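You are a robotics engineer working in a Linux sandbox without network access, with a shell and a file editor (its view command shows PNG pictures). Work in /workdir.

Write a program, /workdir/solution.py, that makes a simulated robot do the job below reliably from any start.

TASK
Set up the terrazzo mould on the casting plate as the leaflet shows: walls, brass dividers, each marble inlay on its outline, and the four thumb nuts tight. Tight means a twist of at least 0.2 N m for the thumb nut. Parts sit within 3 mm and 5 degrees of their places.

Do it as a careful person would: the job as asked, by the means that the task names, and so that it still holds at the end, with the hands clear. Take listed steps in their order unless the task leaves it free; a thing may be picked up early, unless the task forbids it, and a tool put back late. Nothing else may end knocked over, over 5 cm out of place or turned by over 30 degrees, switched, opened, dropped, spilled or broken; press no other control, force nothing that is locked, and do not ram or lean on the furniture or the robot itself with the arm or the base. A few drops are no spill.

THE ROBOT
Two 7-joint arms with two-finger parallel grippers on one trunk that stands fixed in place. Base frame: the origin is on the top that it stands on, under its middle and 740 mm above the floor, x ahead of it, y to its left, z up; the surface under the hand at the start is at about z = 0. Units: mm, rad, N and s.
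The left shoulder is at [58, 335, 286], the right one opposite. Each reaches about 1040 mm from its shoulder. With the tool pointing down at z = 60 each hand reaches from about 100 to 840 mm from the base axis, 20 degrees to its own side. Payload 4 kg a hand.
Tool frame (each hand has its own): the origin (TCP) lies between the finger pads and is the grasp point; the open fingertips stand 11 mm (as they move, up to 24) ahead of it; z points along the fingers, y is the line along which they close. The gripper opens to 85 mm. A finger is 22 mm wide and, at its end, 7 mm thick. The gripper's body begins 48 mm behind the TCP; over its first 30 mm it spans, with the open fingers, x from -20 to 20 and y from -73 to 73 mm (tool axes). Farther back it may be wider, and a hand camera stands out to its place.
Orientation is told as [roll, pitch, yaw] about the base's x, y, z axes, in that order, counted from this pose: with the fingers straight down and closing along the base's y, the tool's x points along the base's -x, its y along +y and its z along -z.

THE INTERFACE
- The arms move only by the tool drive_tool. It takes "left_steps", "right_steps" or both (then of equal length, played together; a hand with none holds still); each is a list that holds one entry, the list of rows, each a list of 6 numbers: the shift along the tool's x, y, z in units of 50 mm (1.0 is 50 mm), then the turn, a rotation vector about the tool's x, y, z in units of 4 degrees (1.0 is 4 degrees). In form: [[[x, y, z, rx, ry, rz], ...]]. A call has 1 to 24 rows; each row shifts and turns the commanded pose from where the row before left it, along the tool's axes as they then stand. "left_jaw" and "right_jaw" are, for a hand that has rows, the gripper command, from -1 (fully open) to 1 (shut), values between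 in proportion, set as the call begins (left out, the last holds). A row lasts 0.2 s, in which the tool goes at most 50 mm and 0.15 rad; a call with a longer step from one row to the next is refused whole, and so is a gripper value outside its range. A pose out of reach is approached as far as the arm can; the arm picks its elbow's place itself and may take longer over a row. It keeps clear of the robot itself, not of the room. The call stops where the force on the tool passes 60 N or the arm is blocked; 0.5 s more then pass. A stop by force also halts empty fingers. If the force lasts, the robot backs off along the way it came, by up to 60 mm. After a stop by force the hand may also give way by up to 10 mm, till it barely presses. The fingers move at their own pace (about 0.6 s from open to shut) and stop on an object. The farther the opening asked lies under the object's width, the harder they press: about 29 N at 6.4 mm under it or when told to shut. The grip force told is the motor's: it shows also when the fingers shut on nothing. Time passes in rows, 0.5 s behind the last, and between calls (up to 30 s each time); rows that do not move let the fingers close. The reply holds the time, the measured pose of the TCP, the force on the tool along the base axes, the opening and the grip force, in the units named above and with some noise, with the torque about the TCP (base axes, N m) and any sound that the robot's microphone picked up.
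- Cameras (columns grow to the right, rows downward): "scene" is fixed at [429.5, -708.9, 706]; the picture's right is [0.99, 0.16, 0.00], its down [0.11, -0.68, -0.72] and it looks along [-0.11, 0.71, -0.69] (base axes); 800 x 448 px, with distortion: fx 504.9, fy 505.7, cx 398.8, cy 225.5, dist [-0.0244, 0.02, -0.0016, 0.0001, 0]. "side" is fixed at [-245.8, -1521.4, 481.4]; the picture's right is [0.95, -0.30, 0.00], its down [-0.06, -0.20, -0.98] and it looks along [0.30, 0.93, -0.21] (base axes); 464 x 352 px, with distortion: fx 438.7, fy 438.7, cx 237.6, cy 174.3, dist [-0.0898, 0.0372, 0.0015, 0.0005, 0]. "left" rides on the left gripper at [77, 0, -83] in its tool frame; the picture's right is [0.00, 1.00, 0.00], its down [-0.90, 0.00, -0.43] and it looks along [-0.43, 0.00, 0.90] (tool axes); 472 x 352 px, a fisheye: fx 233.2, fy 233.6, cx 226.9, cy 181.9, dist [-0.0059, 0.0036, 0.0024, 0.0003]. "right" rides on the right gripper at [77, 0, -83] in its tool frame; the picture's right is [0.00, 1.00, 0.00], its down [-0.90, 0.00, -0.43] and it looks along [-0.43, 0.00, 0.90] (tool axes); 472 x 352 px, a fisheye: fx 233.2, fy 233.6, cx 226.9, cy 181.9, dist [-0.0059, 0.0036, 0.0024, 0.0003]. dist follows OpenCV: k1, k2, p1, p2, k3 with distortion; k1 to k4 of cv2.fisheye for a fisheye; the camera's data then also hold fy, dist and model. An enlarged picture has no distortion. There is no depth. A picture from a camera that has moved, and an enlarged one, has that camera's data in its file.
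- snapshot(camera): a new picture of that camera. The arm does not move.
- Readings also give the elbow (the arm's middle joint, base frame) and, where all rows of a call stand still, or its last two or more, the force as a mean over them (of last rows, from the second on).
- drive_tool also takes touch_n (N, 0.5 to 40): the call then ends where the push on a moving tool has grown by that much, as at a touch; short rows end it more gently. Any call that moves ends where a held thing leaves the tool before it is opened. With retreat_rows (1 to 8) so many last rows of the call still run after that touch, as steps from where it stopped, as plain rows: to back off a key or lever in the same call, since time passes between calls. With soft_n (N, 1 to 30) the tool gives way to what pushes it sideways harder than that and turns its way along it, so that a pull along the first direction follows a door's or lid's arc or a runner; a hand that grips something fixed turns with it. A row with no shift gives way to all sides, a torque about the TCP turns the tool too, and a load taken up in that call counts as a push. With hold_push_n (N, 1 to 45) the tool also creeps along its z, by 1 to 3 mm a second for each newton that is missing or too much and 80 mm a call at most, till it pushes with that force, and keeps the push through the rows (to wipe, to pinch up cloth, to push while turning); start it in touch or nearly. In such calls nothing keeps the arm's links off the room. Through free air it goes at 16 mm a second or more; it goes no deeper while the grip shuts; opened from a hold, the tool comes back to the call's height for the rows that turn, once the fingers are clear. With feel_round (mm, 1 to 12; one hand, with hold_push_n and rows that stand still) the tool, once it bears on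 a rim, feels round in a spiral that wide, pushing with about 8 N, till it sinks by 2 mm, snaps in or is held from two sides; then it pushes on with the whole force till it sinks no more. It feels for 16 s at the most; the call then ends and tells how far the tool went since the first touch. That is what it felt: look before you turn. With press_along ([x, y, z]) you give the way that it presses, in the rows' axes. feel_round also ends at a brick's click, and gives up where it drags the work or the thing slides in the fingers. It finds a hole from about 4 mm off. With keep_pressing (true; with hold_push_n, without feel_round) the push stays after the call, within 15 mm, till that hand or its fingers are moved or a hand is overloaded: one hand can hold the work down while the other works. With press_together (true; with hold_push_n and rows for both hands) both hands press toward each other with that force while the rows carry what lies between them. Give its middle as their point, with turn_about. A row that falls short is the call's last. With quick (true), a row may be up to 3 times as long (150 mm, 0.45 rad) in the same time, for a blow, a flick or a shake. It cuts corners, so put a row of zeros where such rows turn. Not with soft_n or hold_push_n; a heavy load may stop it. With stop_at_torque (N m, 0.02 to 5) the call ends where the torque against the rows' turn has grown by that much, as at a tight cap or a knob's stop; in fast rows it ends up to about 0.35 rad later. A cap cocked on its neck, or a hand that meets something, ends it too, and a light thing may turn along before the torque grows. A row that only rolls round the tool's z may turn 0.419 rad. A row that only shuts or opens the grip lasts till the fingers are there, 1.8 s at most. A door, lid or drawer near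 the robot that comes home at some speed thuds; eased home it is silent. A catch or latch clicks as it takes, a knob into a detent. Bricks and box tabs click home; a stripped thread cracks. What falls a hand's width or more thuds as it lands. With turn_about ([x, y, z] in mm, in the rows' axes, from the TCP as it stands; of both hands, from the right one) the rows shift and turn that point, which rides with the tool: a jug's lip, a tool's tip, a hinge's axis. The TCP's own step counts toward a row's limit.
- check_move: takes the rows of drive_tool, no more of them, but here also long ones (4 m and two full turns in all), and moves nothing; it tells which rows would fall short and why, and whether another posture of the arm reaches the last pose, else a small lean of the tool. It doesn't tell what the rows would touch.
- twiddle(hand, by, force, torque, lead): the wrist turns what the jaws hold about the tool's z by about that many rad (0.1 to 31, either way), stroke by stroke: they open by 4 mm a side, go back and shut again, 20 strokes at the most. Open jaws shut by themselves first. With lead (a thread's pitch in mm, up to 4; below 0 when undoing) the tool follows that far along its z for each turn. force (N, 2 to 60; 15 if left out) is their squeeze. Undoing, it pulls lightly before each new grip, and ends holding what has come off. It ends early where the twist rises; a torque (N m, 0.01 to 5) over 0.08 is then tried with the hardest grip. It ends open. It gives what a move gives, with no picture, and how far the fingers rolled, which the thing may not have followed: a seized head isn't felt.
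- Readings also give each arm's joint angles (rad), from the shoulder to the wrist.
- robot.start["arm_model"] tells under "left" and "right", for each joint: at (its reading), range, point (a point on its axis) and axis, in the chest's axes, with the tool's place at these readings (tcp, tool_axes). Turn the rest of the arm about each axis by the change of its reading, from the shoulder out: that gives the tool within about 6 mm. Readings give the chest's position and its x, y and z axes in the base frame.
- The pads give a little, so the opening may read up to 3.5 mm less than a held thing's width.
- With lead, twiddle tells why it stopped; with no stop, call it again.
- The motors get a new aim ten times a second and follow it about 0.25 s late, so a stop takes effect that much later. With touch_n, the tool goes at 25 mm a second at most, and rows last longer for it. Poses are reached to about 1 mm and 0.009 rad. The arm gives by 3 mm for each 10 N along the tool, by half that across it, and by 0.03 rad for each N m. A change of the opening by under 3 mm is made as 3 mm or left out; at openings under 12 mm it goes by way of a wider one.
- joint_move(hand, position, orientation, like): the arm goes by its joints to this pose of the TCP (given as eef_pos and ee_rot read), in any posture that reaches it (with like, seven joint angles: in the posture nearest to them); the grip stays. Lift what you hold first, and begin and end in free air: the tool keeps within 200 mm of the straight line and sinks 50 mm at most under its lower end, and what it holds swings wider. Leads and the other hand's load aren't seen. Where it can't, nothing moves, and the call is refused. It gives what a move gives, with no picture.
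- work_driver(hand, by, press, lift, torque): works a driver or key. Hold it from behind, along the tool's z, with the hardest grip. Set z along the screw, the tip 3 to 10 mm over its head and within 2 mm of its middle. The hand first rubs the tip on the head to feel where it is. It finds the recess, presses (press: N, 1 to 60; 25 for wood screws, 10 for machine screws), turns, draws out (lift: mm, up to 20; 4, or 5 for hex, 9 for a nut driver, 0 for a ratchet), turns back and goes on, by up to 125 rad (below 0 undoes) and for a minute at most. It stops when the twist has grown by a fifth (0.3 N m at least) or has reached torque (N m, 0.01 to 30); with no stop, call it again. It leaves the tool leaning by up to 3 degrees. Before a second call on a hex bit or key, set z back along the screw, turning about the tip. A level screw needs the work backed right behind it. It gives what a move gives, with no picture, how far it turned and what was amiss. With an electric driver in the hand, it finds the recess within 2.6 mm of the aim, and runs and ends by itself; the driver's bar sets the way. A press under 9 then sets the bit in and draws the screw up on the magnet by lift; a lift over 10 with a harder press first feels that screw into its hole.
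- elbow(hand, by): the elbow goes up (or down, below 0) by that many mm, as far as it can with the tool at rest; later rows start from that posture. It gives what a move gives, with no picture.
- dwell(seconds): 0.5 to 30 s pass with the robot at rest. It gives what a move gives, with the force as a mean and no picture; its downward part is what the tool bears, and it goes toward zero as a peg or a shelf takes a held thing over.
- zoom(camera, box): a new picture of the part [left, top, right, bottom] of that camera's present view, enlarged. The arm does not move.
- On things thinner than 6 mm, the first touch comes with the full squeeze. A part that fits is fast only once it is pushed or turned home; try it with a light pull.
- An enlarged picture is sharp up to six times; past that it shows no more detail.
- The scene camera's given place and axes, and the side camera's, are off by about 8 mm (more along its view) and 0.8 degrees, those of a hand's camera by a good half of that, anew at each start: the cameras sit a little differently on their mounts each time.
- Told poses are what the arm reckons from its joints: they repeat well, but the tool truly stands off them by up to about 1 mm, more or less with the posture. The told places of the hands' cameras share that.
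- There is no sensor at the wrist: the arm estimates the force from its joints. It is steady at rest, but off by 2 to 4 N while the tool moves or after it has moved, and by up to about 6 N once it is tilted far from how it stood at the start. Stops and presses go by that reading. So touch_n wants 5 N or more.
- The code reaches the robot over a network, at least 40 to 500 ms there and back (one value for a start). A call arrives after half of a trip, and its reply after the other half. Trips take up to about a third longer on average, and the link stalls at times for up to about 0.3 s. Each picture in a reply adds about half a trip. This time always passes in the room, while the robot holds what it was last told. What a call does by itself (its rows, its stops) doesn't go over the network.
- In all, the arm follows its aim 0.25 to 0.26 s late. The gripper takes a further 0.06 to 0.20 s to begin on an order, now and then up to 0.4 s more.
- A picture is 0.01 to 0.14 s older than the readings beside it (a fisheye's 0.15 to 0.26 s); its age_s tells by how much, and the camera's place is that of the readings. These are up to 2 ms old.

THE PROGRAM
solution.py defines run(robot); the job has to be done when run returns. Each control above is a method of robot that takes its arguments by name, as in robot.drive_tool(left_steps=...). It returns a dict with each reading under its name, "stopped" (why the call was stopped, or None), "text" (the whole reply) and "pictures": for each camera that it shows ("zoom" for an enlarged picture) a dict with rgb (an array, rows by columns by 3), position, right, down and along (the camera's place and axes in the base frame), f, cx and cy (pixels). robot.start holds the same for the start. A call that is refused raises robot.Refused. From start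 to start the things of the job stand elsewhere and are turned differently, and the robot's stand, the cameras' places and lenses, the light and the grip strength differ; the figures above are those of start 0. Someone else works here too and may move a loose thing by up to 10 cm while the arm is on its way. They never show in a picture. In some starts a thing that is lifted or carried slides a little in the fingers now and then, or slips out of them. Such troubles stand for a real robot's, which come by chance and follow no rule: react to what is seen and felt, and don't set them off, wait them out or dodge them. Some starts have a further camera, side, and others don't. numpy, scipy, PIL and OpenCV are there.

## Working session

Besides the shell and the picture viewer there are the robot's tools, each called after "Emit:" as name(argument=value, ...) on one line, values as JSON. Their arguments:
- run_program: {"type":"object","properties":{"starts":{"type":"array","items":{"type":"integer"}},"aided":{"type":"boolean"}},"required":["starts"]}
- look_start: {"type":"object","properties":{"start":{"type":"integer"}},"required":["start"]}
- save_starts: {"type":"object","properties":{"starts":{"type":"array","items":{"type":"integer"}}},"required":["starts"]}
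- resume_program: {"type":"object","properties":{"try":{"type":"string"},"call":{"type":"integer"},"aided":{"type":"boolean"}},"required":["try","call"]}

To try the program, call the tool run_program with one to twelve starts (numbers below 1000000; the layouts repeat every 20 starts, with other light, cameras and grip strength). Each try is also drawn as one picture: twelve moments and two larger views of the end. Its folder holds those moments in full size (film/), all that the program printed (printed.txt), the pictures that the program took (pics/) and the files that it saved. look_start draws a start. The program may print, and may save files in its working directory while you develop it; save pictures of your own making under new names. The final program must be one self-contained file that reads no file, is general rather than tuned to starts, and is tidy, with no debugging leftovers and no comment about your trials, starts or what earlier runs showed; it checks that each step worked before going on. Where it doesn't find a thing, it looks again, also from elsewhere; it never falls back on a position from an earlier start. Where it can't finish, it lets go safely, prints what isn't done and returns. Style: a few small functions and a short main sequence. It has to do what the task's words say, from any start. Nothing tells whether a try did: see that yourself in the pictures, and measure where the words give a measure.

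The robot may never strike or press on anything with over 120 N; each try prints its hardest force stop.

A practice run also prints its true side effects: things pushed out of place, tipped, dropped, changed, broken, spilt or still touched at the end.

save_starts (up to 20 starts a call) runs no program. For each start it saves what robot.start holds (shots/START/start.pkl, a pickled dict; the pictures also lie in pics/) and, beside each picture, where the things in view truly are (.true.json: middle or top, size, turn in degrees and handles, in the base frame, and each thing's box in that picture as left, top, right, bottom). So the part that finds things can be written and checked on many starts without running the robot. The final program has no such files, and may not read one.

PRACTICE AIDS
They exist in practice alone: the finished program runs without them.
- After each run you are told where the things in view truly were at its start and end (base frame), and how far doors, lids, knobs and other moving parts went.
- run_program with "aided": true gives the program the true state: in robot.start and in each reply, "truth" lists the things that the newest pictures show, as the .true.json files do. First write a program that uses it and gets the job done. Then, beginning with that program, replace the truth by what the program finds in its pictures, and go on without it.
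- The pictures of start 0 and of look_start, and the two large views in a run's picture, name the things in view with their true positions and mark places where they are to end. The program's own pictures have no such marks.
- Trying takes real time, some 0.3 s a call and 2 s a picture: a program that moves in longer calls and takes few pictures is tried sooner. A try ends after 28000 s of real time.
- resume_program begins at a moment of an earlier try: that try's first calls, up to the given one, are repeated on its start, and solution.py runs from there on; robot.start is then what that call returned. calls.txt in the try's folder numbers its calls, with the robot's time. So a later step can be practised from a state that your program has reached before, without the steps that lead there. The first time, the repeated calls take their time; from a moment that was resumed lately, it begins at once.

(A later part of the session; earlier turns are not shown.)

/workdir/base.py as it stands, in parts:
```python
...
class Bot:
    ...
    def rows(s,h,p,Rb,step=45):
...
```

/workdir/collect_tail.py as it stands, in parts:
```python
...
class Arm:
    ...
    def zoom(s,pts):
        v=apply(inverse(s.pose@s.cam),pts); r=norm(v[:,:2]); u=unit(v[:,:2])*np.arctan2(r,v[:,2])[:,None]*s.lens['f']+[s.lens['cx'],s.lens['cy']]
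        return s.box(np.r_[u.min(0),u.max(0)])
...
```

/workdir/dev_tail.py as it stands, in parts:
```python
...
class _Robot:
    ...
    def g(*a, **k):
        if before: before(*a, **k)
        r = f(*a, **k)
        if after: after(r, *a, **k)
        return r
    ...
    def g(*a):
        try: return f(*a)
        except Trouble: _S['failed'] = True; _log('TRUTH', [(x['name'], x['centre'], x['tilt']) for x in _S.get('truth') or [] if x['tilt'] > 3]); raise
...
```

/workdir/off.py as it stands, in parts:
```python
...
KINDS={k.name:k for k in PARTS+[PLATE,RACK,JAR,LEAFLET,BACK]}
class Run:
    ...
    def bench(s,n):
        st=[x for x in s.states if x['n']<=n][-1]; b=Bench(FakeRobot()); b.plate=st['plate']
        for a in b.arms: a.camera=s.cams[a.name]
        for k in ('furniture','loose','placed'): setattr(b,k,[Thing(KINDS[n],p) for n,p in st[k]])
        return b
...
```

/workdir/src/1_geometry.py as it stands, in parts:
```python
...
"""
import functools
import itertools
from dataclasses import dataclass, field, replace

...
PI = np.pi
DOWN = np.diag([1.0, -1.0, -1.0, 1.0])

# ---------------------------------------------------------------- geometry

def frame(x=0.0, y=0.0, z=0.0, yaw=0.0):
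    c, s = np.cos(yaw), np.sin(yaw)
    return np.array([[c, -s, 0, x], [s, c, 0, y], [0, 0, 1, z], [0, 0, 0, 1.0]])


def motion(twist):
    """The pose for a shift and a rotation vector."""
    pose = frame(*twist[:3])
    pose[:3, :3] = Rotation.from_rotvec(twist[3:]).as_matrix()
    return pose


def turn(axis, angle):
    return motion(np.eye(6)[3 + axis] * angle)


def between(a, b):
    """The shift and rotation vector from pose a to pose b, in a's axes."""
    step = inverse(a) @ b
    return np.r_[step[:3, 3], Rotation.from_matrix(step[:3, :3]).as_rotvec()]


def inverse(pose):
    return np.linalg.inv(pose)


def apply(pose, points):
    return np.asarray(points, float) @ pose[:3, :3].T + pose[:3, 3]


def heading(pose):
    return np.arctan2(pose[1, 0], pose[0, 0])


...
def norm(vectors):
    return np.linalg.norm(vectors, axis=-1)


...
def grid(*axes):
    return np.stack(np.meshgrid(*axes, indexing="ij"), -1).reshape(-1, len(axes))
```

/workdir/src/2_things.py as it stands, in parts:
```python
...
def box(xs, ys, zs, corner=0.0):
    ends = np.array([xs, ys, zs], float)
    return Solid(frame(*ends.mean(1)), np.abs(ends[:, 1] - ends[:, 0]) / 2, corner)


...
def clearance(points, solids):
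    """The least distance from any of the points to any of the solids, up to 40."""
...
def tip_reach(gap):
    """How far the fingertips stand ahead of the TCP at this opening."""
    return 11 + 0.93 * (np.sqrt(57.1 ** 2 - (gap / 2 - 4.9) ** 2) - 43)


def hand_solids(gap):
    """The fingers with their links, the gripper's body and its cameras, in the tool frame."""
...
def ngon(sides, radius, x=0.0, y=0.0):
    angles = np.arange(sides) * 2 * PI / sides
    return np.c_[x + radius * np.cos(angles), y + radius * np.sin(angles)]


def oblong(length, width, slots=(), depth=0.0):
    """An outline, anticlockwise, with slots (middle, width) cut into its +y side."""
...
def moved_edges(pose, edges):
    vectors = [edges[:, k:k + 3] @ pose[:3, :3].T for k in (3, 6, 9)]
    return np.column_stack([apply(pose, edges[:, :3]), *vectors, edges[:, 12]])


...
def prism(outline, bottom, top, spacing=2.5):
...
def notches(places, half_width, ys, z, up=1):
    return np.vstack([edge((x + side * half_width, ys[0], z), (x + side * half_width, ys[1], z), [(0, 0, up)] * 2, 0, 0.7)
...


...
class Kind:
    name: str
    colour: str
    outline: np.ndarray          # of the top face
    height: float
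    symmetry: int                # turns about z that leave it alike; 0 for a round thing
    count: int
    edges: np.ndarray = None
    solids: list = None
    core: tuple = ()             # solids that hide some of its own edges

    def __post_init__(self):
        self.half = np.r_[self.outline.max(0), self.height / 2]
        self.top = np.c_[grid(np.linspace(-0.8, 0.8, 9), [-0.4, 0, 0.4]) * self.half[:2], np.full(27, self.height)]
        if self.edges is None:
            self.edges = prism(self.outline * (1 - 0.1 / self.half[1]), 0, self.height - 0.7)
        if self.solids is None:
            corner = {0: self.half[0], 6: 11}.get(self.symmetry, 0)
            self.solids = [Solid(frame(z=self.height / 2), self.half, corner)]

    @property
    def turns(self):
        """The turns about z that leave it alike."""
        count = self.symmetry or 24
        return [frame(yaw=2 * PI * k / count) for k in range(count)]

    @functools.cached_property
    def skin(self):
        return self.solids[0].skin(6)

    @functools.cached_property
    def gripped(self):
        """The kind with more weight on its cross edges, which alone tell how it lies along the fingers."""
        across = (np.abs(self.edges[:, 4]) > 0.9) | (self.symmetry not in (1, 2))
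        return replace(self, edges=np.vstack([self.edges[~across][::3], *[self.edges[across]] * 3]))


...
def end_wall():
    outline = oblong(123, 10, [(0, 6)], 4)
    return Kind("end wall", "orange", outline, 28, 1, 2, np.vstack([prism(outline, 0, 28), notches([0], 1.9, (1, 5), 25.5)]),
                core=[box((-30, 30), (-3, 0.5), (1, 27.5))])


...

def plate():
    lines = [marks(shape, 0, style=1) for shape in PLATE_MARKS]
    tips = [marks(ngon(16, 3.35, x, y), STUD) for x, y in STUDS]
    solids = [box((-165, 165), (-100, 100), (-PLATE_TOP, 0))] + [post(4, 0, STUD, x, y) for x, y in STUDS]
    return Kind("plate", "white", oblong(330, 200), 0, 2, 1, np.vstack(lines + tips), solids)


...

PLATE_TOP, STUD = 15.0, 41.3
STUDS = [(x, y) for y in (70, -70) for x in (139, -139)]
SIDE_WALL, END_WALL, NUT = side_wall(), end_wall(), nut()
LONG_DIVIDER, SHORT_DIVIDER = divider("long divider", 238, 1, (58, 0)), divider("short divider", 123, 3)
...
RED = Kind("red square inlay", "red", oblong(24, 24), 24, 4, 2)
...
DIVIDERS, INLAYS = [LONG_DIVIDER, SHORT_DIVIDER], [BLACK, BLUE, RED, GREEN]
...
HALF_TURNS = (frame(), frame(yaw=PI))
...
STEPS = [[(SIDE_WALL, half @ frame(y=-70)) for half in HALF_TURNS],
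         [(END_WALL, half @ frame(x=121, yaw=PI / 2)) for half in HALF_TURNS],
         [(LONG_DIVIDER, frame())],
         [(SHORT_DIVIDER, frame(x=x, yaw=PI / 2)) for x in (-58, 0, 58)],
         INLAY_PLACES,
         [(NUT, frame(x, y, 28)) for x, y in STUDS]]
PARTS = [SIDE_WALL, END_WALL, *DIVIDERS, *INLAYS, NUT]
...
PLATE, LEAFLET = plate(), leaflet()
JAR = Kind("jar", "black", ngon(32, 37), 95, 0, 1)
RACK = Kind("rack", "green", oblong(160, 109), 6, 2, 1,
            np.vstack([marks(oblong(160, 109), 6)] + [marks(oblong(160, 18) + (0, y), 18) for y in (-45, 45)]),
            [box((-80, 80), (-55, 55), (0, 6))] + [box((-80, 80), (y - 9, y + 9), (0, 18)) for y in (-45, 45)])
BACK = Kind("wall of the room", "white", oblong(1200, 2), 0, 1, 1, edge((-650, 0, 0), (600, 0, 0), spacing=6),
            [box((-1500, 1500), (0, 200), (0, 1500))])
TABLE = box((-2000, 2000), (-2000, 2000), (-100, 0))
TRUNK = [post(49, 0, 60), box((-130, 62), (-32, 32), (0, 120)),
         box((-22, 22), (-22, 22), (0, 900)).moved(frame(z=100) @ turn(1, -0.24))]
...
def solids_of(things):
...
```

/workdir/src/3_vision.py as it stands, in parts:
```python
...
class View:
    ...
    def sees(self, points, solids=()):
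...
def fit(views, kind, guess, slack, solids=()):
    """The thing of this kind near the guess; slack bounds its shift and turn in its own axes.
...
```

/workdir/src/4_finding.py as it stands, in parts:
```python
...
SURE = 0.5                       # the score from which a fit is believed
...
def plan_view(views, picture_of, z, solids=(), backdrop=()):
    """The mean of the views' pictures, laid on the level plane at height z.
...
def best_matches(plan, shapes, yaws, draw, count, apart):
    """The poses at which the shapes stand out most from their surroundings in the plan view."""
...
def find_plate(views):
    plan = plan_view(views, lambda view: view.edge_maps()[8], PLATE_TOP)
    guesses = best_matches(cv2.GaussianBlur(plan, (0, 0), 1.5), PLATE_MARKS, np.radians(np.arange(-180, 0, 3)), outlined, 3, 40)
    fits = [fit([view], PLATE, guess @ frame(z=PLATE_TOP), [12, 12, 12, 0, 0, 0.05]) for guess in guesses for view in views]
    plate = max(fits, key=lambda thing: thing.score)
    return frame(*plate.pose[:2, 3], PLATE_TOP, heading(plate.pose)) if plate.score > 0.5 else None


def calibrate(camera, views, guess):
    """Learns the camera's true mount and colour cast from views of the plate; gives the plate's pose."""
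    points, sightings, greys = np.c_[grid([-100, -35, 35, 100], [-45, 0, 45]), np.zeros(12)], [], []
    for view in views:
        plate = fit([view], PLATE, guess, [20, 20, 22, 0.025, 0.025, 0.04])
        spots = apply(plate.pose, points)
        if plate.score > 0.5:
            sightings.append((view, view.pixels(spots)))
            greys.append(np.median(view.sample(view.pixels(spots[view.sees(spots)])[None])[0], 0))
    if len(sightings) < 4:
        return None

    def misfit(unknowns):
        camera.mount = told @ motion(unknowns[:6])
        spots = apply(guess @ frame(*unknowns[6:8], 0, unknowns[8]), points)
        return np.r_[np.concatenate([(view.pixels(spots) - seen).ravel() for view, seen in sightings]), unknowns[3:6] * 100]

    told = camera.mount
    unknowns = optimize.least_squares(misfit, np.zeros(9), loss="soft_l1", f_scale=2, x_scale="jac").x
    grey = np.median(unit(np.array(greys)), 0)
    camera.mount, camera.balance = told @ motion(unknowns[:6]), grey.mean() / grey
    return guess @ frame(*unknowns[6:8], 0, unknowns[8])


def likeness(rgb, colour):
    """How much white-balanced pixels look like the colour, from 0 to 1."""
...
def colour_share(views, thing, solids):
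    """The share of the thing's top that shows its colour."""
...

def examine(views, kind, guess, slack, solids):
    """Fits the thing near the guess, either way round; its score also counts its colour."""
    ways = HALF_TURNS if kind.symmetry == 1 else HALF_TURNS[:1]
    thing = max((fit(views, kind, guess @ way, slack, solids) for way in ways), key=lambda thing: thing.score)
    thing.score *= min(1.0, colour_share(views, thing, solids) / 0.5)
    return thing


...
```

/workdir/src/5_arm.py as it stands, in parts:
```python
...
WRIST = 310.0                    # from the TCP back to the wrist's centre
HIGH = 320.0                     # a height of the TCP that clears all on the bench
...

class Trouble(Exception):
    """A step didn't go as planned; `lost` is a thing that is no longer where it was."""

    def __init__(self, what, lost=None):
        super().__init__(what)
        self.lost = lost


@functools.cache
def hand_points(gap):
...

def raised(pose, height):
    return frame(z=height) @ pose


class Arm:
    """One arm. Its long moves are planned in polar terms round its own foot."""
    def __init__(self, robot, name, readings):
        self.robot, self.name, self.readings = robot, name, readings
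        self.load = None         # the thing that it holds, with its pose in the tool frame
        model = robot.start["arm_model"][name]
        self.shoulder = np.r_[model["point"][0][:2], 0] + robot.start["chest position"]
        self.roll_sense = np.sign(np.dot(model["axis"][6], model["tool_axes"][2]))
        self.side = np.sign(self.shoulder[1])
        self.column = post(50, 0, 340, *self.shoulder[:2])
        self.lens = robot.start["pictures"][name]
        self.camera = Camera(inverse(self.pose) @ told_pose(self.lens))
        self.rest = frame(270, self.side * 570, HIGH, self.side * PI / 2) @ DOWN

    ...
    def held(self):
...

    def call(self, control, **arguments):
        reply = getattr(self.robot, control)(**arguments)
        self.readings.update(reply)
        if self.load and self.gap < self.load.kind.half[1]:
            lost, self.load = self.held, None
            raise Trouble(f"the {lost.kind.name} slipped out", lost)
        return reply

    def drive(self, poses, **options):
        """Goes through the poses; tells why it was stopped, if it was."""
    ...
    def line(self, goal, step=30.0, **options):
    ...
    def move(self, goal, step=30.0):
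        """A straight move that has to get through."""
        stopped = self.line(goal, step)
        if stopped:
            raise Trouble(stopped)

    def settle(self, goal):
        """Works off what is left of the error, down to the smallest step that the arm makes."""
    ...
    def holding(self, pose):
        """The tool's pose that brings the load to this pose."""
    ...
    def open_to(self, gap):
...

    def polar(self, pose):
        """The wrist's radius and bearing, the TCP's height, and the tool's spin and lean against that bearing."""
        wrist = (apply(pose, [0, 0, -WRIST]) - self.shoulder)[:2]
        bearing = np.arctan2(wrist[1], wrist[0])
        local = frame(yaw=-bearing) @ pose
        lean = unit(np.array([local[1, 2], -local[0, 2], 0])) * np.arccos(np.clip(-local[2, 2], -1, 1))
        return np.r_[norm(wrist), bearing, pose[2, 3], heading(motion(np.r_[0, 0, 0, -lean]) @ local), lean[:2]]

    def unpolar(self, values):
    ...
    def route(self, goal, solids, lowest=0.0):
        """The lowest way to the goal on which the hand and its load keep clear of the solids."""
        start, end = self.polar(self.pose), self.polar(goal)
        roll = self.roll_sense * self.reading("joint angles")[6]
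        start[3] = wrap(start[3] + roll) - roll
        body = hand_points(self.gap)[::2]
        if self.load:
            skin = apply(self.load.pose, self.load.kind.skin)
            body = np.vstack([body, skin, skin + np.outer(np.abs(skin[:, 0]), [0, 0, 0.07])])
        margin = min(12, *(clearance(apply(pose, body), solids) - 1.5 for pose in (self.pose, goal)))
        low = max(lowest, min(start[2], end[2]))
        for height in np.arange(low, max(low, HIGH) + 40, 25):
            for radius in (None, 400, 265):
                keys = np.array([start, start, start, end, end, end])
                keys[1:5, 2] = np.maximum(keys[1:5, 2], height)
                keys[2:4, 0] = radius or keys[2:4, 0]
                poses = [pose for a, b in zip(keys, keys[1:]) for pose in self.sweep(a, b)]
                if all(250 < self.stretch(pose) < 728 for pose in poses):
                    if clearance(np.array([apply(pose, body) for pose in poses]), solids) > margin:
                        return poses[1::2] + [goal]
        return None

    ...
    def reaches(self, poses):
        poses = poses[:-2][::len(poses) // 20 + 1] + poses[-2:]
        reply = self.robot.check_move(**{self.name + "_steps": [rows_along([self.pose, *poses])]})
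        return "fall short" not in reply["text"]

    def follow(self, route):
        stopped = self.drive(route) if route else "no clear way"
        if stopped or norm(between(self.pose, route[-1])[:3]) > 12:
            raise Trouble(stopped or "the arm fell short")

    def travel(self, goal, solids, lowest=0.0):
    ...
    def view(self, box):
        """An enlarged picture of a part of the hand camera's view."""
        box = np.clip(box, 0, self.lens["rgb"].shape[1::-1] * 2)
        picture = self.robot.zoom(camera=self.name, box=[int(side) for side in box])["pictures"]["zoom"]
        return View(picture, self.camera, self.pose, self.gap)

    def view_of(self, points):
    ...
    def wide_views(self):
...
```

View /workdir/v/a.png

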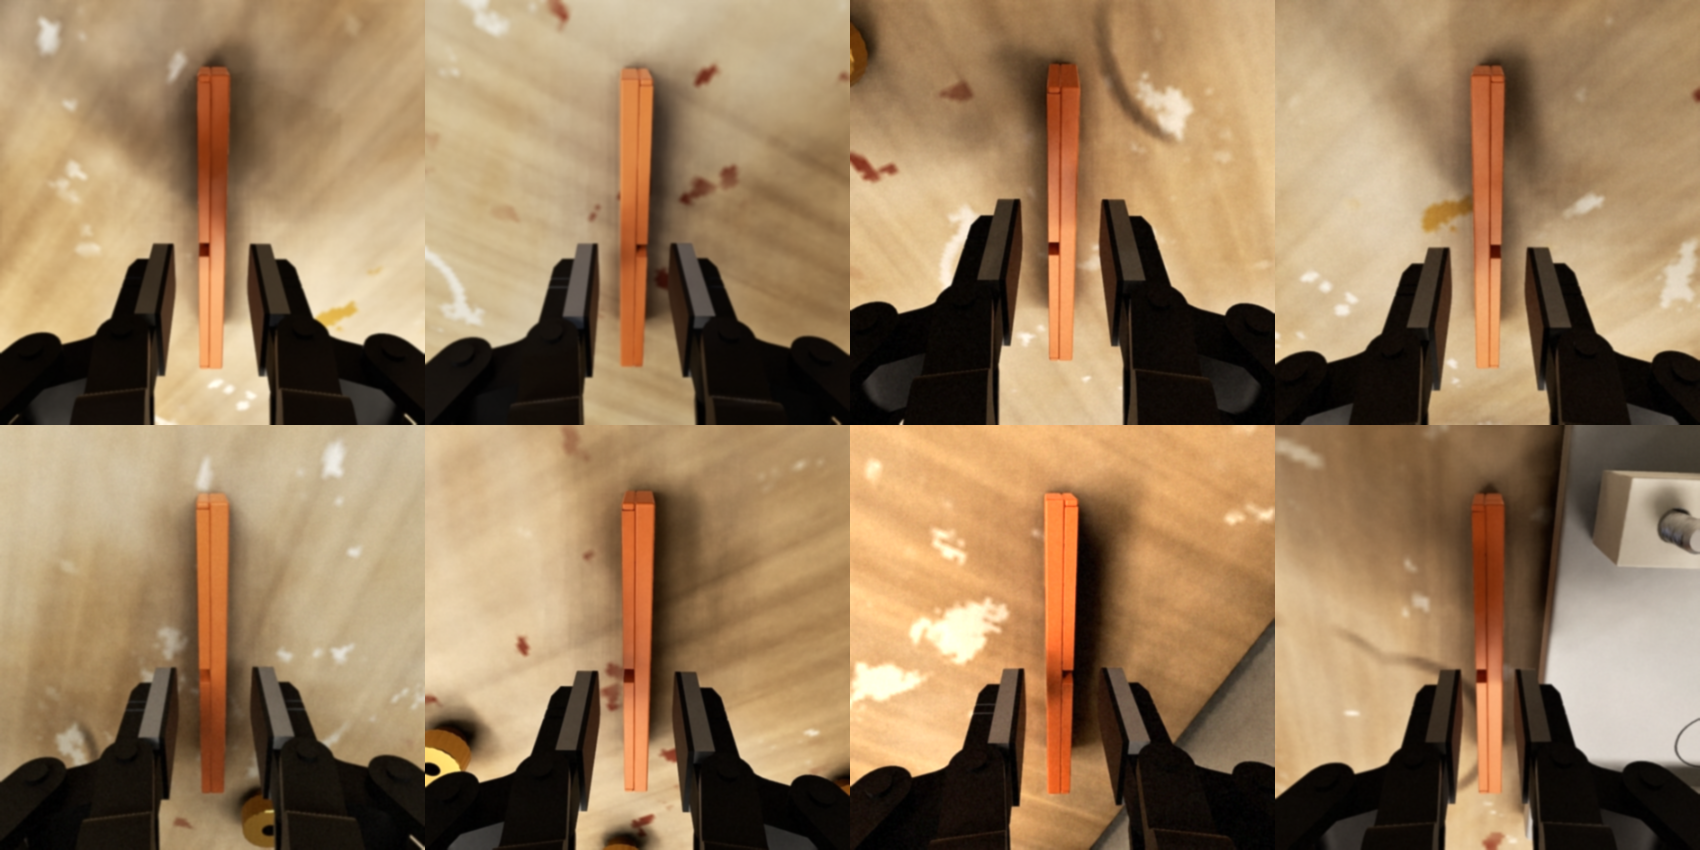

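```bash
cd /workdir && cat > t33.py <<'E'
from off import *
import re
np.set_printoptions(precision=1)
run=sys.argv[1]; rows={}
for d in sorted(glob.glob('runs/%s_start*'%run)):
    s=d.split('start')[1]; r=Run(run+'_'+s); b=r.bench(10**6)
    P=b.plate.copy(); P[:3,:3]=frame(yaw=-PI/2)[:3,:3]; P[0,3]=385; P[1,3]=round(P[1,3]/50)*50
    for i,f in enumerate(r.fits):
        if f['kind'] in KINDS and tuple(f['slack'][:2])==(5,5):
            k=KINDS[f['kind']]; v=r.raw[f['views'][0]]
            e=between(f['guess'],f['pose']); e[:3]=apply(inverse(v['tcp'])@f['guess'],e[:3])-apply(inverse(v['tcp'])@f['guess'],[0,0,0])
            c=apply(f['pose'],[0,0,k.half[2]]); near=[x for x in v['truth'] or [] if x['name'].split()[0] in k.name]; t=[np.nan]*2
            if near:
                x=min(near,key=lambda x:norm(c-x['centre'])); place=min((apply(P@p,[0,0,0]) for st in STEPS for kk,p in st if kk is k),key=lambda p:norm(p-c))
                t=((np.array(x['centre'])-place)@v['tcp'][:3,:3])[:2]
            rows.setdefault(k.name,[]).append([e[0],e[1],np.degrees(e[5]),t[0],t[1],norm(np.array(t)),f['score']])
for k,a in rows.items():
    a=np.array(a); print('%-20s n%d seen tool xy,yaw mean'%(k,len(a)),a[:,:3].mean(0),'sd',a[:,:3].std(0),'true mean',np.nanmean(a[:,3:5],0),'sd',np.nanstd(a[:,3:5],0),'worst',np.sort(np.nan_to_num(a[:,5]))[-4:],'min score %.2f'%a[:,6].min())
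E
python t33.py 013 2>&1 | grep -v Warn
```

```text
  a=np.array(a); print('%-20s n%d seen tool xy,yaw mean'%(k,len(a)),a[:,:3].mean(0),'sd',a[:,:3].std(0),'true mean',np.nanmean(a[:,3:5],0),'sd',np.nanstd(a[:,3:5],0),'worst',np.sort(np.nan_to_num(a[:,5]))[-4:],'min score %.2f'%a[:,6].min())
  var = nanvar(a, axis=axis, dtype=dtype, out=out, ddof=ddof,
side wall            n24 seen tool xy,yaw mean [-0.1 -0.1 -0. ] sd [0.5 0.3 0.1] true mean [ 0.1 -2.6] sd [ 0.8 26. ] worst [ 40.   48.9  48.9 100. ] min score 0.51
end wall             n25 seen tool xy,yaw mean [-0.2 -0.2  0.1] sd [0.7 0.4 0.2] true mean [ 3.8 -0.3] sd [31.2  0.7] worst [ 48.3  49.1  99.  101.1] min score 0.62
long divider         n12 seen tool xy,yaw mean [-0.1 -0.4 -0. ] sd [0.4 0.5 0.2] true mean [-0.2  3.8] sd [ 0.4 31.7] worst [ 1.4  2.1 49.  99. ] min score 0.75
short divider        n36 seen tool xy,yaw mean [-0.  -0.1 -0. ] sd [0.  0.3 0.2] true mean [7. 0.] sd [31.2  0.6] worst [ 50.1  99.   99.1 100. ] min score 0.82
black hexagon inlay  n23 seen tool xy,yaw mean [-0.1 -0.1 -0.2] sd [0.4 0.3 0.7] true mean [0.1 4.3] sd [ 0.6 32.6] worst [ 49.   49.1 100.  100. ] min score 0.74
blue round inlay     n21 seen tool xy,yaw mean [ 0.6 -0.  -0. ] sd [0.6 0.4 0. ] true mean [ 4.6 -0.2] sd [18.4 24.1] worst [ 48.3  49.1  70.9 100. ] min score 0.76
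red square inlay     n21 seen tool xy,yaw mean [ 0.2 -0.1 -0.1] sd [1.  0.4 0.7] true mean [-5.9  9.9] sd [17.9 22.2] worst [49.3 49.3 71.6 99.3] min score 0.82
green round inlay    n20 seen tool xy,yaw mean [ 0.6 -0.1  0. ] sd [0.6 0.4 0. ] true mean [0.7 3.2] sd [25.2 24.3] worst [ 47.7  49.4 100.  100.2] min score 0.71
thumb nut            n37 seen tool xy,yaw mean [-0.5  0.3 -0. ] sd [0.4 0.4 0. ] true mean [nan nan] sd [nan nan] worst [0. 0. 0. 0.] min score 0.78
```

```bash
cd /workdir && sed -i 's/P\[0,3\]=385;/P[0,3]=round(P[0,3]\/5)*5;/' t33.py && python -W ignore t33.py 013; for f in runs/013*/log.txt; do grep -m1 "mould" $f | awk '{print $5,$6}'; done | tr '\n' ' '
```

```text
side wall            n24 seen tool xy,yaw mean [-0.1 -0.1 -0. ] sd [0.5 0.3 0.1] true mean [ 0.1 -0.1] sd [0.9 0.5] worst [1.5 1.5 1.5 1.7] min score 0.51
end wall             n25 seen tool xy,yaw mean [-0.2 -0.2  0.1] sd [0.7 0.4 0.2] true mean [-0.2 -0.3] sd [0.7 0.6] worst [1.6 1.7 1.7 2.3] min score 0.62
long divider         n12 seen tool xy,yaw mean [-0.1 -0.4 -0. ] sd [0.4 0.5 0.2] true mean [-0.2 -0.3] sd [0.4 0.8] worst [1.  1.  1.4 2.1] min score 0.75
short divider        n36 seen tool xy,yaw mean [-0.  -0.1 -0. ] sd [0.  0.3 0.2] true mean [0.1 0.1] sd [0.7 0.6] worst [1.4 1.5 1.9 2.3] min score 0.82
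black hexagon inlay  n23 seen tool xy,yaw mean [-0.1 -0.1 -0.2] sd [0.4 0.3 0.7] true mean [ 0.1 -0. ] sd [0.6 0.6] worst [1.  1.1 1.2 2. ] min score 0.74
blue round inlay     n21 seen tool xy,yaw mean [ 0.6 -0.  -0. ] sd [0.6 0.4 0. ] true mean [ 0.7 -0.2] sd [0.6 0.7] worst [1.7 1.7 1.9 1.9] min score 0.76
red square inlay     n21 seen tool xy,yaw mean [ 0.2 -0.1 -0.1] sd [1.  0.4 0.7] true mean [ 0.2 -0.2] sd [1.1 0.5] worst [1.4 1.5 1.9 3.9] min score 0.82
green round inlay    n20 seen tool xy,yaw mean [ 0.6 -0.1  0. ] sd [0.6 0.4 0. ] true mean [ 0.7 -0.3] sd [0.8 0.8] worst [1.9 1.9 2.  2.9] min score 0.71
thumb nut            n37 seen tool xy,yaw mean [-0.5  0.3 -0. ] sd [0.4 0.4 0. ] true mean [nan nan] sd [nan nan] worst [0. 0. 0. 0.] min score 0.78
[384.5, -149.9, [384.4, -200.4, [385.2, -100.2, [385.3, -100.6, [384.7, -200.0, [284.6, -0.4, [384.5, -1.0, [384.3, -50.2, [384.8, -150.5, [335.4, -50.1, [385.5, -200.1, [384.9, -199.9, 
```

```bash
cd /workdir && cat > t34.py <<'E'
from off import *
np.set_printoptions(precision=1)
run=sys.argv[1]; rows={}
for d in sorted(glob.glob('runs/%s_start*'%run)):
    s=d.split('start')[1]; r=Run(run+'_'+s)
    for i,f in enumerate(r.fits):
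        if f['kind'] not in KINDS or KINDS[f['kind']] not in INLAYS: continue
        v=r.raw[f['views'][0]]; R=v['tcp'][:3,:3]; sl=tuple(f['slack'][:3])
        if sl==(2.5,2.5,0): a=f['pose']; seq=[]
        if sl==(1.5,1.5,0): b=f['pose']; close=(b[:3,3]-a[:3,3])@R; ref=inverse(v['tcp'])@b
        if sl[0]==0.05: seq.append(f); last=f; lastv=v
        if sl==(5,5,0):
            m=[g for g in r.fits[:i] if g['kind']=='mould']
            aim=(last['pose'][:3,3]-f['guess'][:3,3])@R; rel=(f['pose'][:3,3]-last['pose'][:3,3])@R
            pl=(m[-1]['pose'][:3,3]-m[-3]['pose'][:3,3])@R
            rows.setdefault(f['kind'],[]).append([close[0],close[1],aim[0],aim[1],rel[0],rel[1],pl[0],pl[1]])
            if norm((aim+rel)[:2])>1.6: print(s,v['n'],f['kind'],np.array(rows[f['kind']][-1]))
for k,a in rows.items():
    a=np.array(a); print('%-20s close/aim/release/plate mean'%k,a.mean(0),'sd',a.std(0))
E
python -W ignore t34.py 013
```

```text
11 564 red square inlay [-0.3  0.1 -1.6 -0.9 -1.7  0.9 -0.2  0.5]
13 516 blue round inlay [-0.1  0.3  0.6 -0.5  1.   0.   0.2  0.4]
14 524 red square inlay [-0.3  0.6  1.4  0.1  0.5  0.   0.2  0.1]
2 449 blue round inlay [-0.3  1.   1.  -0.8  0.8  0.  -0.2 -0. ]
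2 655 green round inlay [-0.1 -0.   0.8 -0.3  0.8  0.  -0.2  0.3]
black hexagon inlay  close/aim/release/plate mean [-0.1  0.4 -0.2  0.1  0.1 -0.1  0.1  0.1] sd [0.3 0.5 0.4 0.4 0.3 0.2 0.3 0.2]
blue round inlay     close/aim/release/plate mean [-0.1  0.3  0.1 -0.   0.5 -0.   0.  -0. ] sd [0.3 0.4 0.4 0.4 0.4 0.3 0.2 0.2]
red square inlay     close/aim/release/plate mean [-0.1  0.3  0.  -0.   0.1 -0.1  0.   0. ] sd [0.3 0.4 0.7 0.4 0.5 0.4 0.3 0.2]
green round inlay    close/aim/release/plate mean [-0.1  0.3  0.1  0.1  0.4 -0.1 -0.  -0. ] sd [0.3 0.3 0.5 0.4 0.4 0.3 0.2 0.2]
```

```bash
cd /workdir && grep -h "twiddle" runs/013_start12/log.txt | cut -c1-520 | sed -n '1,4p'; grep -h "twiddle" runs/013*/log.txt | grep STOP | sed 's/.*STOP//' | cut -c1-200 | sed -E 's/[0-9]+\.[0-9]+/N/g' | sort | uniq -c; for f in runs/013*/log.txt; do awk '/^  tighten/{s=0} /twiddle/{match($0,/fingers rolled.: [0-9.]+/); s+=substr($0,RSTART+17,RLENGTH-17); if(/STOP/) printf "%.1f ", s}' $f; echo; done
```

```text
     #639 l twiddle0 {'by': 31, 'force': 15, 'torque': 0.35, 'lead': 1.25} t976 [456.1, -239.8, 76.8] F [0.6, -0.2, -0.5] g 38.9 ('T', [0.12, 0.09, 0.11], '')  {'fingers rolled': 15.01, 'strokes': 6}
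     #640 l twiddle0 {'by': 31, 'force': 15, 'torque': 0.35, 'lead': 1.25} t1047 [455.3, -239.2, 72.8] F [-0.7, -0.4, -0.4] g 38.9 ('T', [0.0, -0.2, 0.07], '')  {'fingers rolled': 15.533, 'strokes': 6}
     #641 l twiddle0 {'by': 31, 'force': 15, 'torque': 0.35, 'lead': 1.25} t1098 [455.5, -239.2, 71.2] F [0.4, -0.6, -0.9] g 38.9 ('T', [0.22, 0.03, 0.12], '') STOP t at the wrist rose to the torque asked for {'fingers rolled': 7.662, 'strokes': 5}
     #709 l twiddle0 {'by': 31, 'force': 15, 'torque': 0.35, 'lead': 1.25} t1229 [455.3, 39.0, 75.2] F [1.7, 0.9, -1.4] g 41.4 ('T', [-0.09, 0.16, 0.16], '')  {'fingers rolled': 15.184, 'strokes': 6}
     28  t at the wrist rose to the torque asked for {'fingers rolled': N, 'strokes': 5}
      8  t at the wrist rose to the torque asked for {'fingers rolled': N, 'strokes': 6}
      1  t at the wrist rose to the torque asked for {'fingers rolled': N, 'strokes': 7}
38.0 38.1 38.4 37.9 
38.2 38.1 37.4 38.6 
38.2 38.6 38.3 37.9 
38.3 38.5 38.3 37.7 
37.6 37.8 38.1 38.4 
38.3 

37.9 37.4 38.3 37.7 

37.8 38.3 38.5 38.2 
38.2 37.4 38.6 38.6 
38.2 38.5 38.1 37.7 
```

```bash
cd /workdir && mkdir -p old && cp -r src old/src013 && cp dev_tail.py old/dev_tail013.py && python - <<'E'
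import re
def sub(fn,a,b,n=1):
    s=open(fn).read(); assert s.count(a)>=1,(fn,a); open(fn,'w').write(s.replace(a,b,n))
f='src/1_geometry.py'
sub(f,"import functools\nimport itertools\n","import contextlib\nimport functools\nimport heapq\nimport itertools\n")
f='src/2_things.py'
sub(f,'''    core: tuple = ()             # solids that hide some of its own edges

    def __post_init__(self):
        self.half = np.r_[self.outline.max(0), self.height / 2]
''','''    core: tuple = ()             # solids that hide some of its own edges
    righted: "Kind" = None       # of a fallen thing: how it stands after the next quarter turn
    rest: np.ndarray = field(default_factory=frame)  # the upright part's frame in this one's

    def __post_init__(self):
        self.half = np.r_[self.outline.max(0), self.height / 2]
        self.small = self.half[0] < 20
''')
sub(f,'''    @property
    def turns(self):''','''    @property
    def part(self):
        return self.righted.part if self.righted else self

    @property
    def turns(self):''')
sub(f,'''        across = (np.abs(self.edges[:, 4]) > 0.9) | (self.symmetry not in (1, 2))
        return replace(self, edges=np.vstack([self.edges[~across][::3], *[self.edges[across]] * 3]))
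''','''        across = (np.abs(self.edges[:, 4]) > 0.9) | self.small
        return replace(self, edges=np.vstack([self.edges[~across][::3], *[self.edges[across]] * 3]))

    def moved(self, pose):
        return replace(self, edges=moved_edges(pose, self.edges), core=[solid.moved(pose) for solid in self.core])
''')
sub(f,'''    outline = oblong(123, 10, [(0, 6)], 4)
    return Kind("end wall", "orange", outline, 28, 1, 2, np.vstack([prism(outline, 0, 28), notches([0], 1.9, (1, 5), 25.5)]),
                core=[box((-30, 30), (-3, 0.5), (1, 27.5))])
''','''    """A wall whose slotted side is bevelled at the top, beside the slot and at both ends."""
    bottom = oblong(122.6, 9.6, [(0, 3.8)], 3.8)
    half = np.array([(61.2, -4.8), (61.2, 1), (60.1, 1), (60.1, 4.8), (3.1, 4.8), (3.1, 1)])
    top = np.vstack([half, half[::-1] * [-1, 1]])
    rows = [edges[np.abs(edges[:, 2] - z) < span] for edges, z, span in
            ((prism(top, 0, 27.7), 27.7, 0.1), (prism(bottom, 0.2, 25.7), 0, 25.6))]
    return Kind("end wall", "orange", oblong(123, 10, [(0, 6)], 4), 28, 1, 2, np.vstack([*rows, notches([0], 1.9, (1, 5), 25.5)]),
                core=[box((-30, 30), (-3, 0.5), (1, 27))])
''')
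sub(f,'''def plate():''','''def fallen(kind, tip, symmetry, righted=None, more_edges=()):
    """The kind as it lies on the bench after tipping over by this turn."""
    edges = np.vstack([kind.edges, *more_edges])
    if kind.symmetry:
        edges[:, 12] = 0
    points = apply(tip, edges[:, :3])
    low, size = points.min(0), np.ptp(points, axis=0)
    rest = frame(*-low - size * [0.5, 0.5, 0]) @ tip
    outline = oblong(*size[:2]) if symmetry else kind.outline
    return Kind(kind.name, kind.colour, outline, size[2], symmetry, kind.count, moved_edges(rest, edges),
                core=[solid.moved(rest) for solid in kind.core], righted=righted or kind, rest=rest)


@functools.cache
def lies_of(kind):
    """The ways in which a dropped part can come to rest other than upright."""
    if kind is NUT:
        collar = [prism(ngon(32, 8.4), 0, 7), marks(ngon(24, 4.35), 0, up=-1)]
        on_rim, leaning = [fallen(kind, turn(1, angle), 1, None, collar) for angle in (PI / 2, np.arctan2(7, 5.35))]
        return [on_rim, leaning, fallen(kind, turn(1, PI), 0, on_rim, collar)]
    if kind in INLAYS:
        return [] if kind is RED else [fallen(kind, turn(1, PI / 2) @ turn(2, PI / 6), 2)]
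    return [fallen(kind, turn(0, side * PI / 2), 1) for side in (1, -1)[:2 // kind.symmetry]]


def plate():''')
sub(f,'''PLATE_TOP, STUD = 15.0, 41.3''','''PLATE_TOP, STUD, RACK_TOP = 15.0, 41.3, 18.0''')
sub(f,"marks(oblong(160, 18) + (0, y), 18) for y","marks(oblong(160, 18) + (0, y), RACK_TOP) for y")
sub(f,"(y - 9, y + 9), (0, 18)) for y","(y - 9, y + 9), (0, RACK_TOP)) for y")

f='src/4_finding.py'
s=open(f).read(); i=s.index('def examine('); 
s=s[:i]+'''def examine(views, kind, guess, slack, solids, colourless=0.0):
    """Fits the thing near the guess, either way round; a wrong colour scales its score down to `colourless`."""
    ways = HALF_TURNS if kind.symmetry == 1 else HALF_TURNS[:1]
    thing = max((fit(views, kind, guess @ way, slack, solids) for way in ways), key=lambda thing: thing.score)
    thing.score *= np.clip(colour_share(views, thing, solids) / 0.5, colourless, 1)
    return thing


def room_round(thing, solids):
    return clearance(apply(thing.pose, np.vstack([thing.kind.top, (0, 0, 2)])), solids)


def can_stand(thing, solids):
    borne = thing.pose[2, 3] < 10 or clearance(apply(thing.pose, thing.kind.top * [1, 1, 0]), solids) < 1
    return borne and room_round(thing, solids) > -2.5


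def find(views, kind, floor, solids):
    """The things of the kind that may stand at this height, clear of the solids."""
    yaws = np.arange(0, PI / max(1, kind.symmetry // 2), min(3 / kind.half[0], 0.2)) if kind.symmetry else [0]
    slack = [4 + kind.half[0] / 10, 6, 0, 0, 0, 7 / kind.half[0]]
    plan = plan_view(views, lambda view: likeness(view.rgb * view.camera.balance, kind.colour), floor + kind.height - 2,
                     solids, solids if kind.part in INLAYS and not floor else ())
    guesses = [raised(guess, floor) for guess in best_matches(plan, [kind.outline], yaws, filled, kind.count + 7, 36)]
    spins = np.arange(4) * PI / 4 if kind.righted and kind.small and kind.symmetry else [0]
    return [examine(views, kind, guess @ frame(yaw=spin), slack, solids)
            for guess in guesses if can_stand(Thing(kind, guess), solids) for spin in spins]


def find_furniture(views, plate, solids):
    """The leaflet and the room's wall, which stand behind the plate, the rack and the jar."""
    guesses = [plate @ frame(x, y, -PLATE_TOP) for x in (-150, -50, 50, 150) for y in (130, 160, 190, 220)]
    leaflet = max((fit(views, LEAFLET, guess, [55, 17, 0, 0, 0, 0.1]) for guess in guesses), key=lambda thing: thing.score)
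    things = [leaflet, fit(views, BACK, plate @ frame(0, 380, -PLATE_TOP), [0, 40, 0, 0, 0, 0.01], leaflet.solids)]
    for kind in (RACK, JAR):
        found = find(views, kind, 0, [*solids, *solids_of(things)])
        things += heapq.nlargest(1, [thing for thing in found if thing.score > 0.25], key=lambda thing: thing.score)
    return things
'''
open(f,'w').write(s)
sub('src/1_geometry.py','''def between(a, b):''','''def raised(pose, height):
    return frame(z=height) @ pose


def between(a, b):''')
f='src/5_arm.py'
sub(f,'''def raised(pose, height):
    return frame(z=height) @ pose


''','')
sub(f,'''        self.load = None         # the thing that it holds, with its pose in the tool frame
''','''        self.load = None         # the thing that it holds, with its pose in the tool frame
        self.mate = None         # the other arm
''')
sub(f,"frame(270, self.side * 570, HIGH, self.side * PI / 2)","frame(110, self.side * 630, HIGH, self.side * PI / 2)")
sub(f,'''    def call(self, control, **arguments):
        reply = getattr(self.robot, control)(**arguments)
        self.readings.update(reply)
''','''    @property
    def solids(self):
        return [solid.moved(self.pose) for solid in hand_solids(self.gap)] + (self.held.solids if self.load else [])

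    def ask(self, control, **arguments):
        try:
            return getattr(self.robot, control)(**arguments)
        except self.robot.Refused as refusal:
            raise Trouble(f"{control} was refused: {refusal}") from refusal

    def call(self, control, **arguments):
        """Runs a control that moves the arm, and checks that the load is still there."""
        reply = self.ask(control, **arguments)
        self.readings.update(reply)
''')
sub(f,'''        stopped = self.line(goal, step)
        if stopped:
            raise Trouble(stopped)
''','''        self.expect(goal, self.line(goal, step))

    def expect(self, goal, stopped):
        if stopped or norm(between(self.pose, goal)[:3]) > 10:
            raise Trouble(stopped or "the arm fell short")
''')
sub(f,'''        body = hand_points(self.gap)[::2]
''','''        body, solids = hand_points(self.gap)[::2], [*solids, *self.mate.solids]
''')
sub(f,'''        reply = self.robot.check_move(**{''','''        reply = self.ask("check_move", **{''')
sub(f,'''        stopped = self.drive(route) if route else "no clear way"
        if stopped or norm(between(self.pose, route[-1])[:3]) > 12:
            raise Trouble(stopped or "the arm fell short")
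''','''        if not route:
            raise Trouble("the arm has no clear way")
        self.expect(route[-1], self.drive(route))
''')
sub(f,"self.robot.zoom(camera=self.name,",'self.ask("zoom", camera=self.name,')
sub(f,'''    def polar(self, pose):''','''    def clearing(self, gap):
        return max(gap, self.gap)

    def polar(self, pose):''') if False else None
E
cat > src/6_planning.py <<'E'


# ---------------------------------------------------------------- choosing how to take a thing

RELAY = 8.0                      # the cost of setting a thing down on the way
OFFSETS = {SIDE_WALL: (0, 25, 45, 70), END_WALL: (0, 20, 45), LONG_DIVIDER: (0, 25, 45, 75), SHORT_DIVIDER: (0, 20, 40)}
DEPTHS = ((18, 0), (13, 0.3), (9.5, 1), (7, 2), (5.5, 3))    # how far the fingertips reach down a thing, and the cost


@dataclass(eq=False)
class Plan:
    cost: float
    arm: Arm
    thing: Thing
    pose: np.ndarray             # the thing's, turned so that the fingers close along its y
    grip: np.ndarray             # the tool's pose in that frame
    opening: float
    way: np.ndarray              # from the grasp to the place from which the hand looks and comes
    target: np.ndarray = None    # None: the thing has to be set down and taken anew

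    @property
    def grasp(self):
        return self.pose @ self.grip

    @property
    def hover(self):
        return frame(*self.way) @ self.grasp


def width_of(kind):
    return 2 * kind.half[1]


def release_gap(kind):
    return max(13.0, width_of(kind) + 3.6)


def grip_on(kind, offset, depth, spin, pitch=0, roll=0):
    return (frame(offset, 0, kind.height - depth + 5) @ spin @ DOWN @ turn(0, np.radians(roll))
            @ turn(1, np.radians(pitch)) @ frame(z=5 - tip_reach(width_of(kind))))


def both_ways(offsets):
    return sorted({sign * offset for offset in offsets for sign in (1, -1)})


def upright_grips(kind):
    rolls = (0, 12, -12, 24, -24) if kind in (SIDE_WALL, END_WALL, LONG_DIVIDER) else (0,)
    spins = HALF_TURNS if kind.symmetry == 1 else HALF_TURNS[:1]
    for offset, (depth, cost), spin, pitch, roll in itertools.product(
            both_ways(OFFSETS.get(kind, (0,))), DEPTHS, spins, range(-60, 61, 15), rolls):
        if depth <= kind.height - 6:
            lean = RELAY + abs(pitch) / 15 + abs(roll) / 2 if pitch or roll else 0
            yield cost + (offset / 30) ** 2 + (offset < 0) + lean, grip_on(kind, offset, depth, spin, pitch, roll)


def edge_grips(kind):
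    """Grips on a long part that lies flat; they leave its middle free for the other hand."""
    for offset, spin, pitch in itertools.product(both_ways((30, 45)), HALF_TURNS, (0, 20, -20, 40, -40)):
        yield abs(offset) / 15 + abs(pitch) / 10, grip_on(kind, offset, min(13, kind.height - 1.2), spin, pitch)


def waist_grips(kind):
    """Grips across the axis of a small fallen part; the cheap ones lean so that they can right it."""
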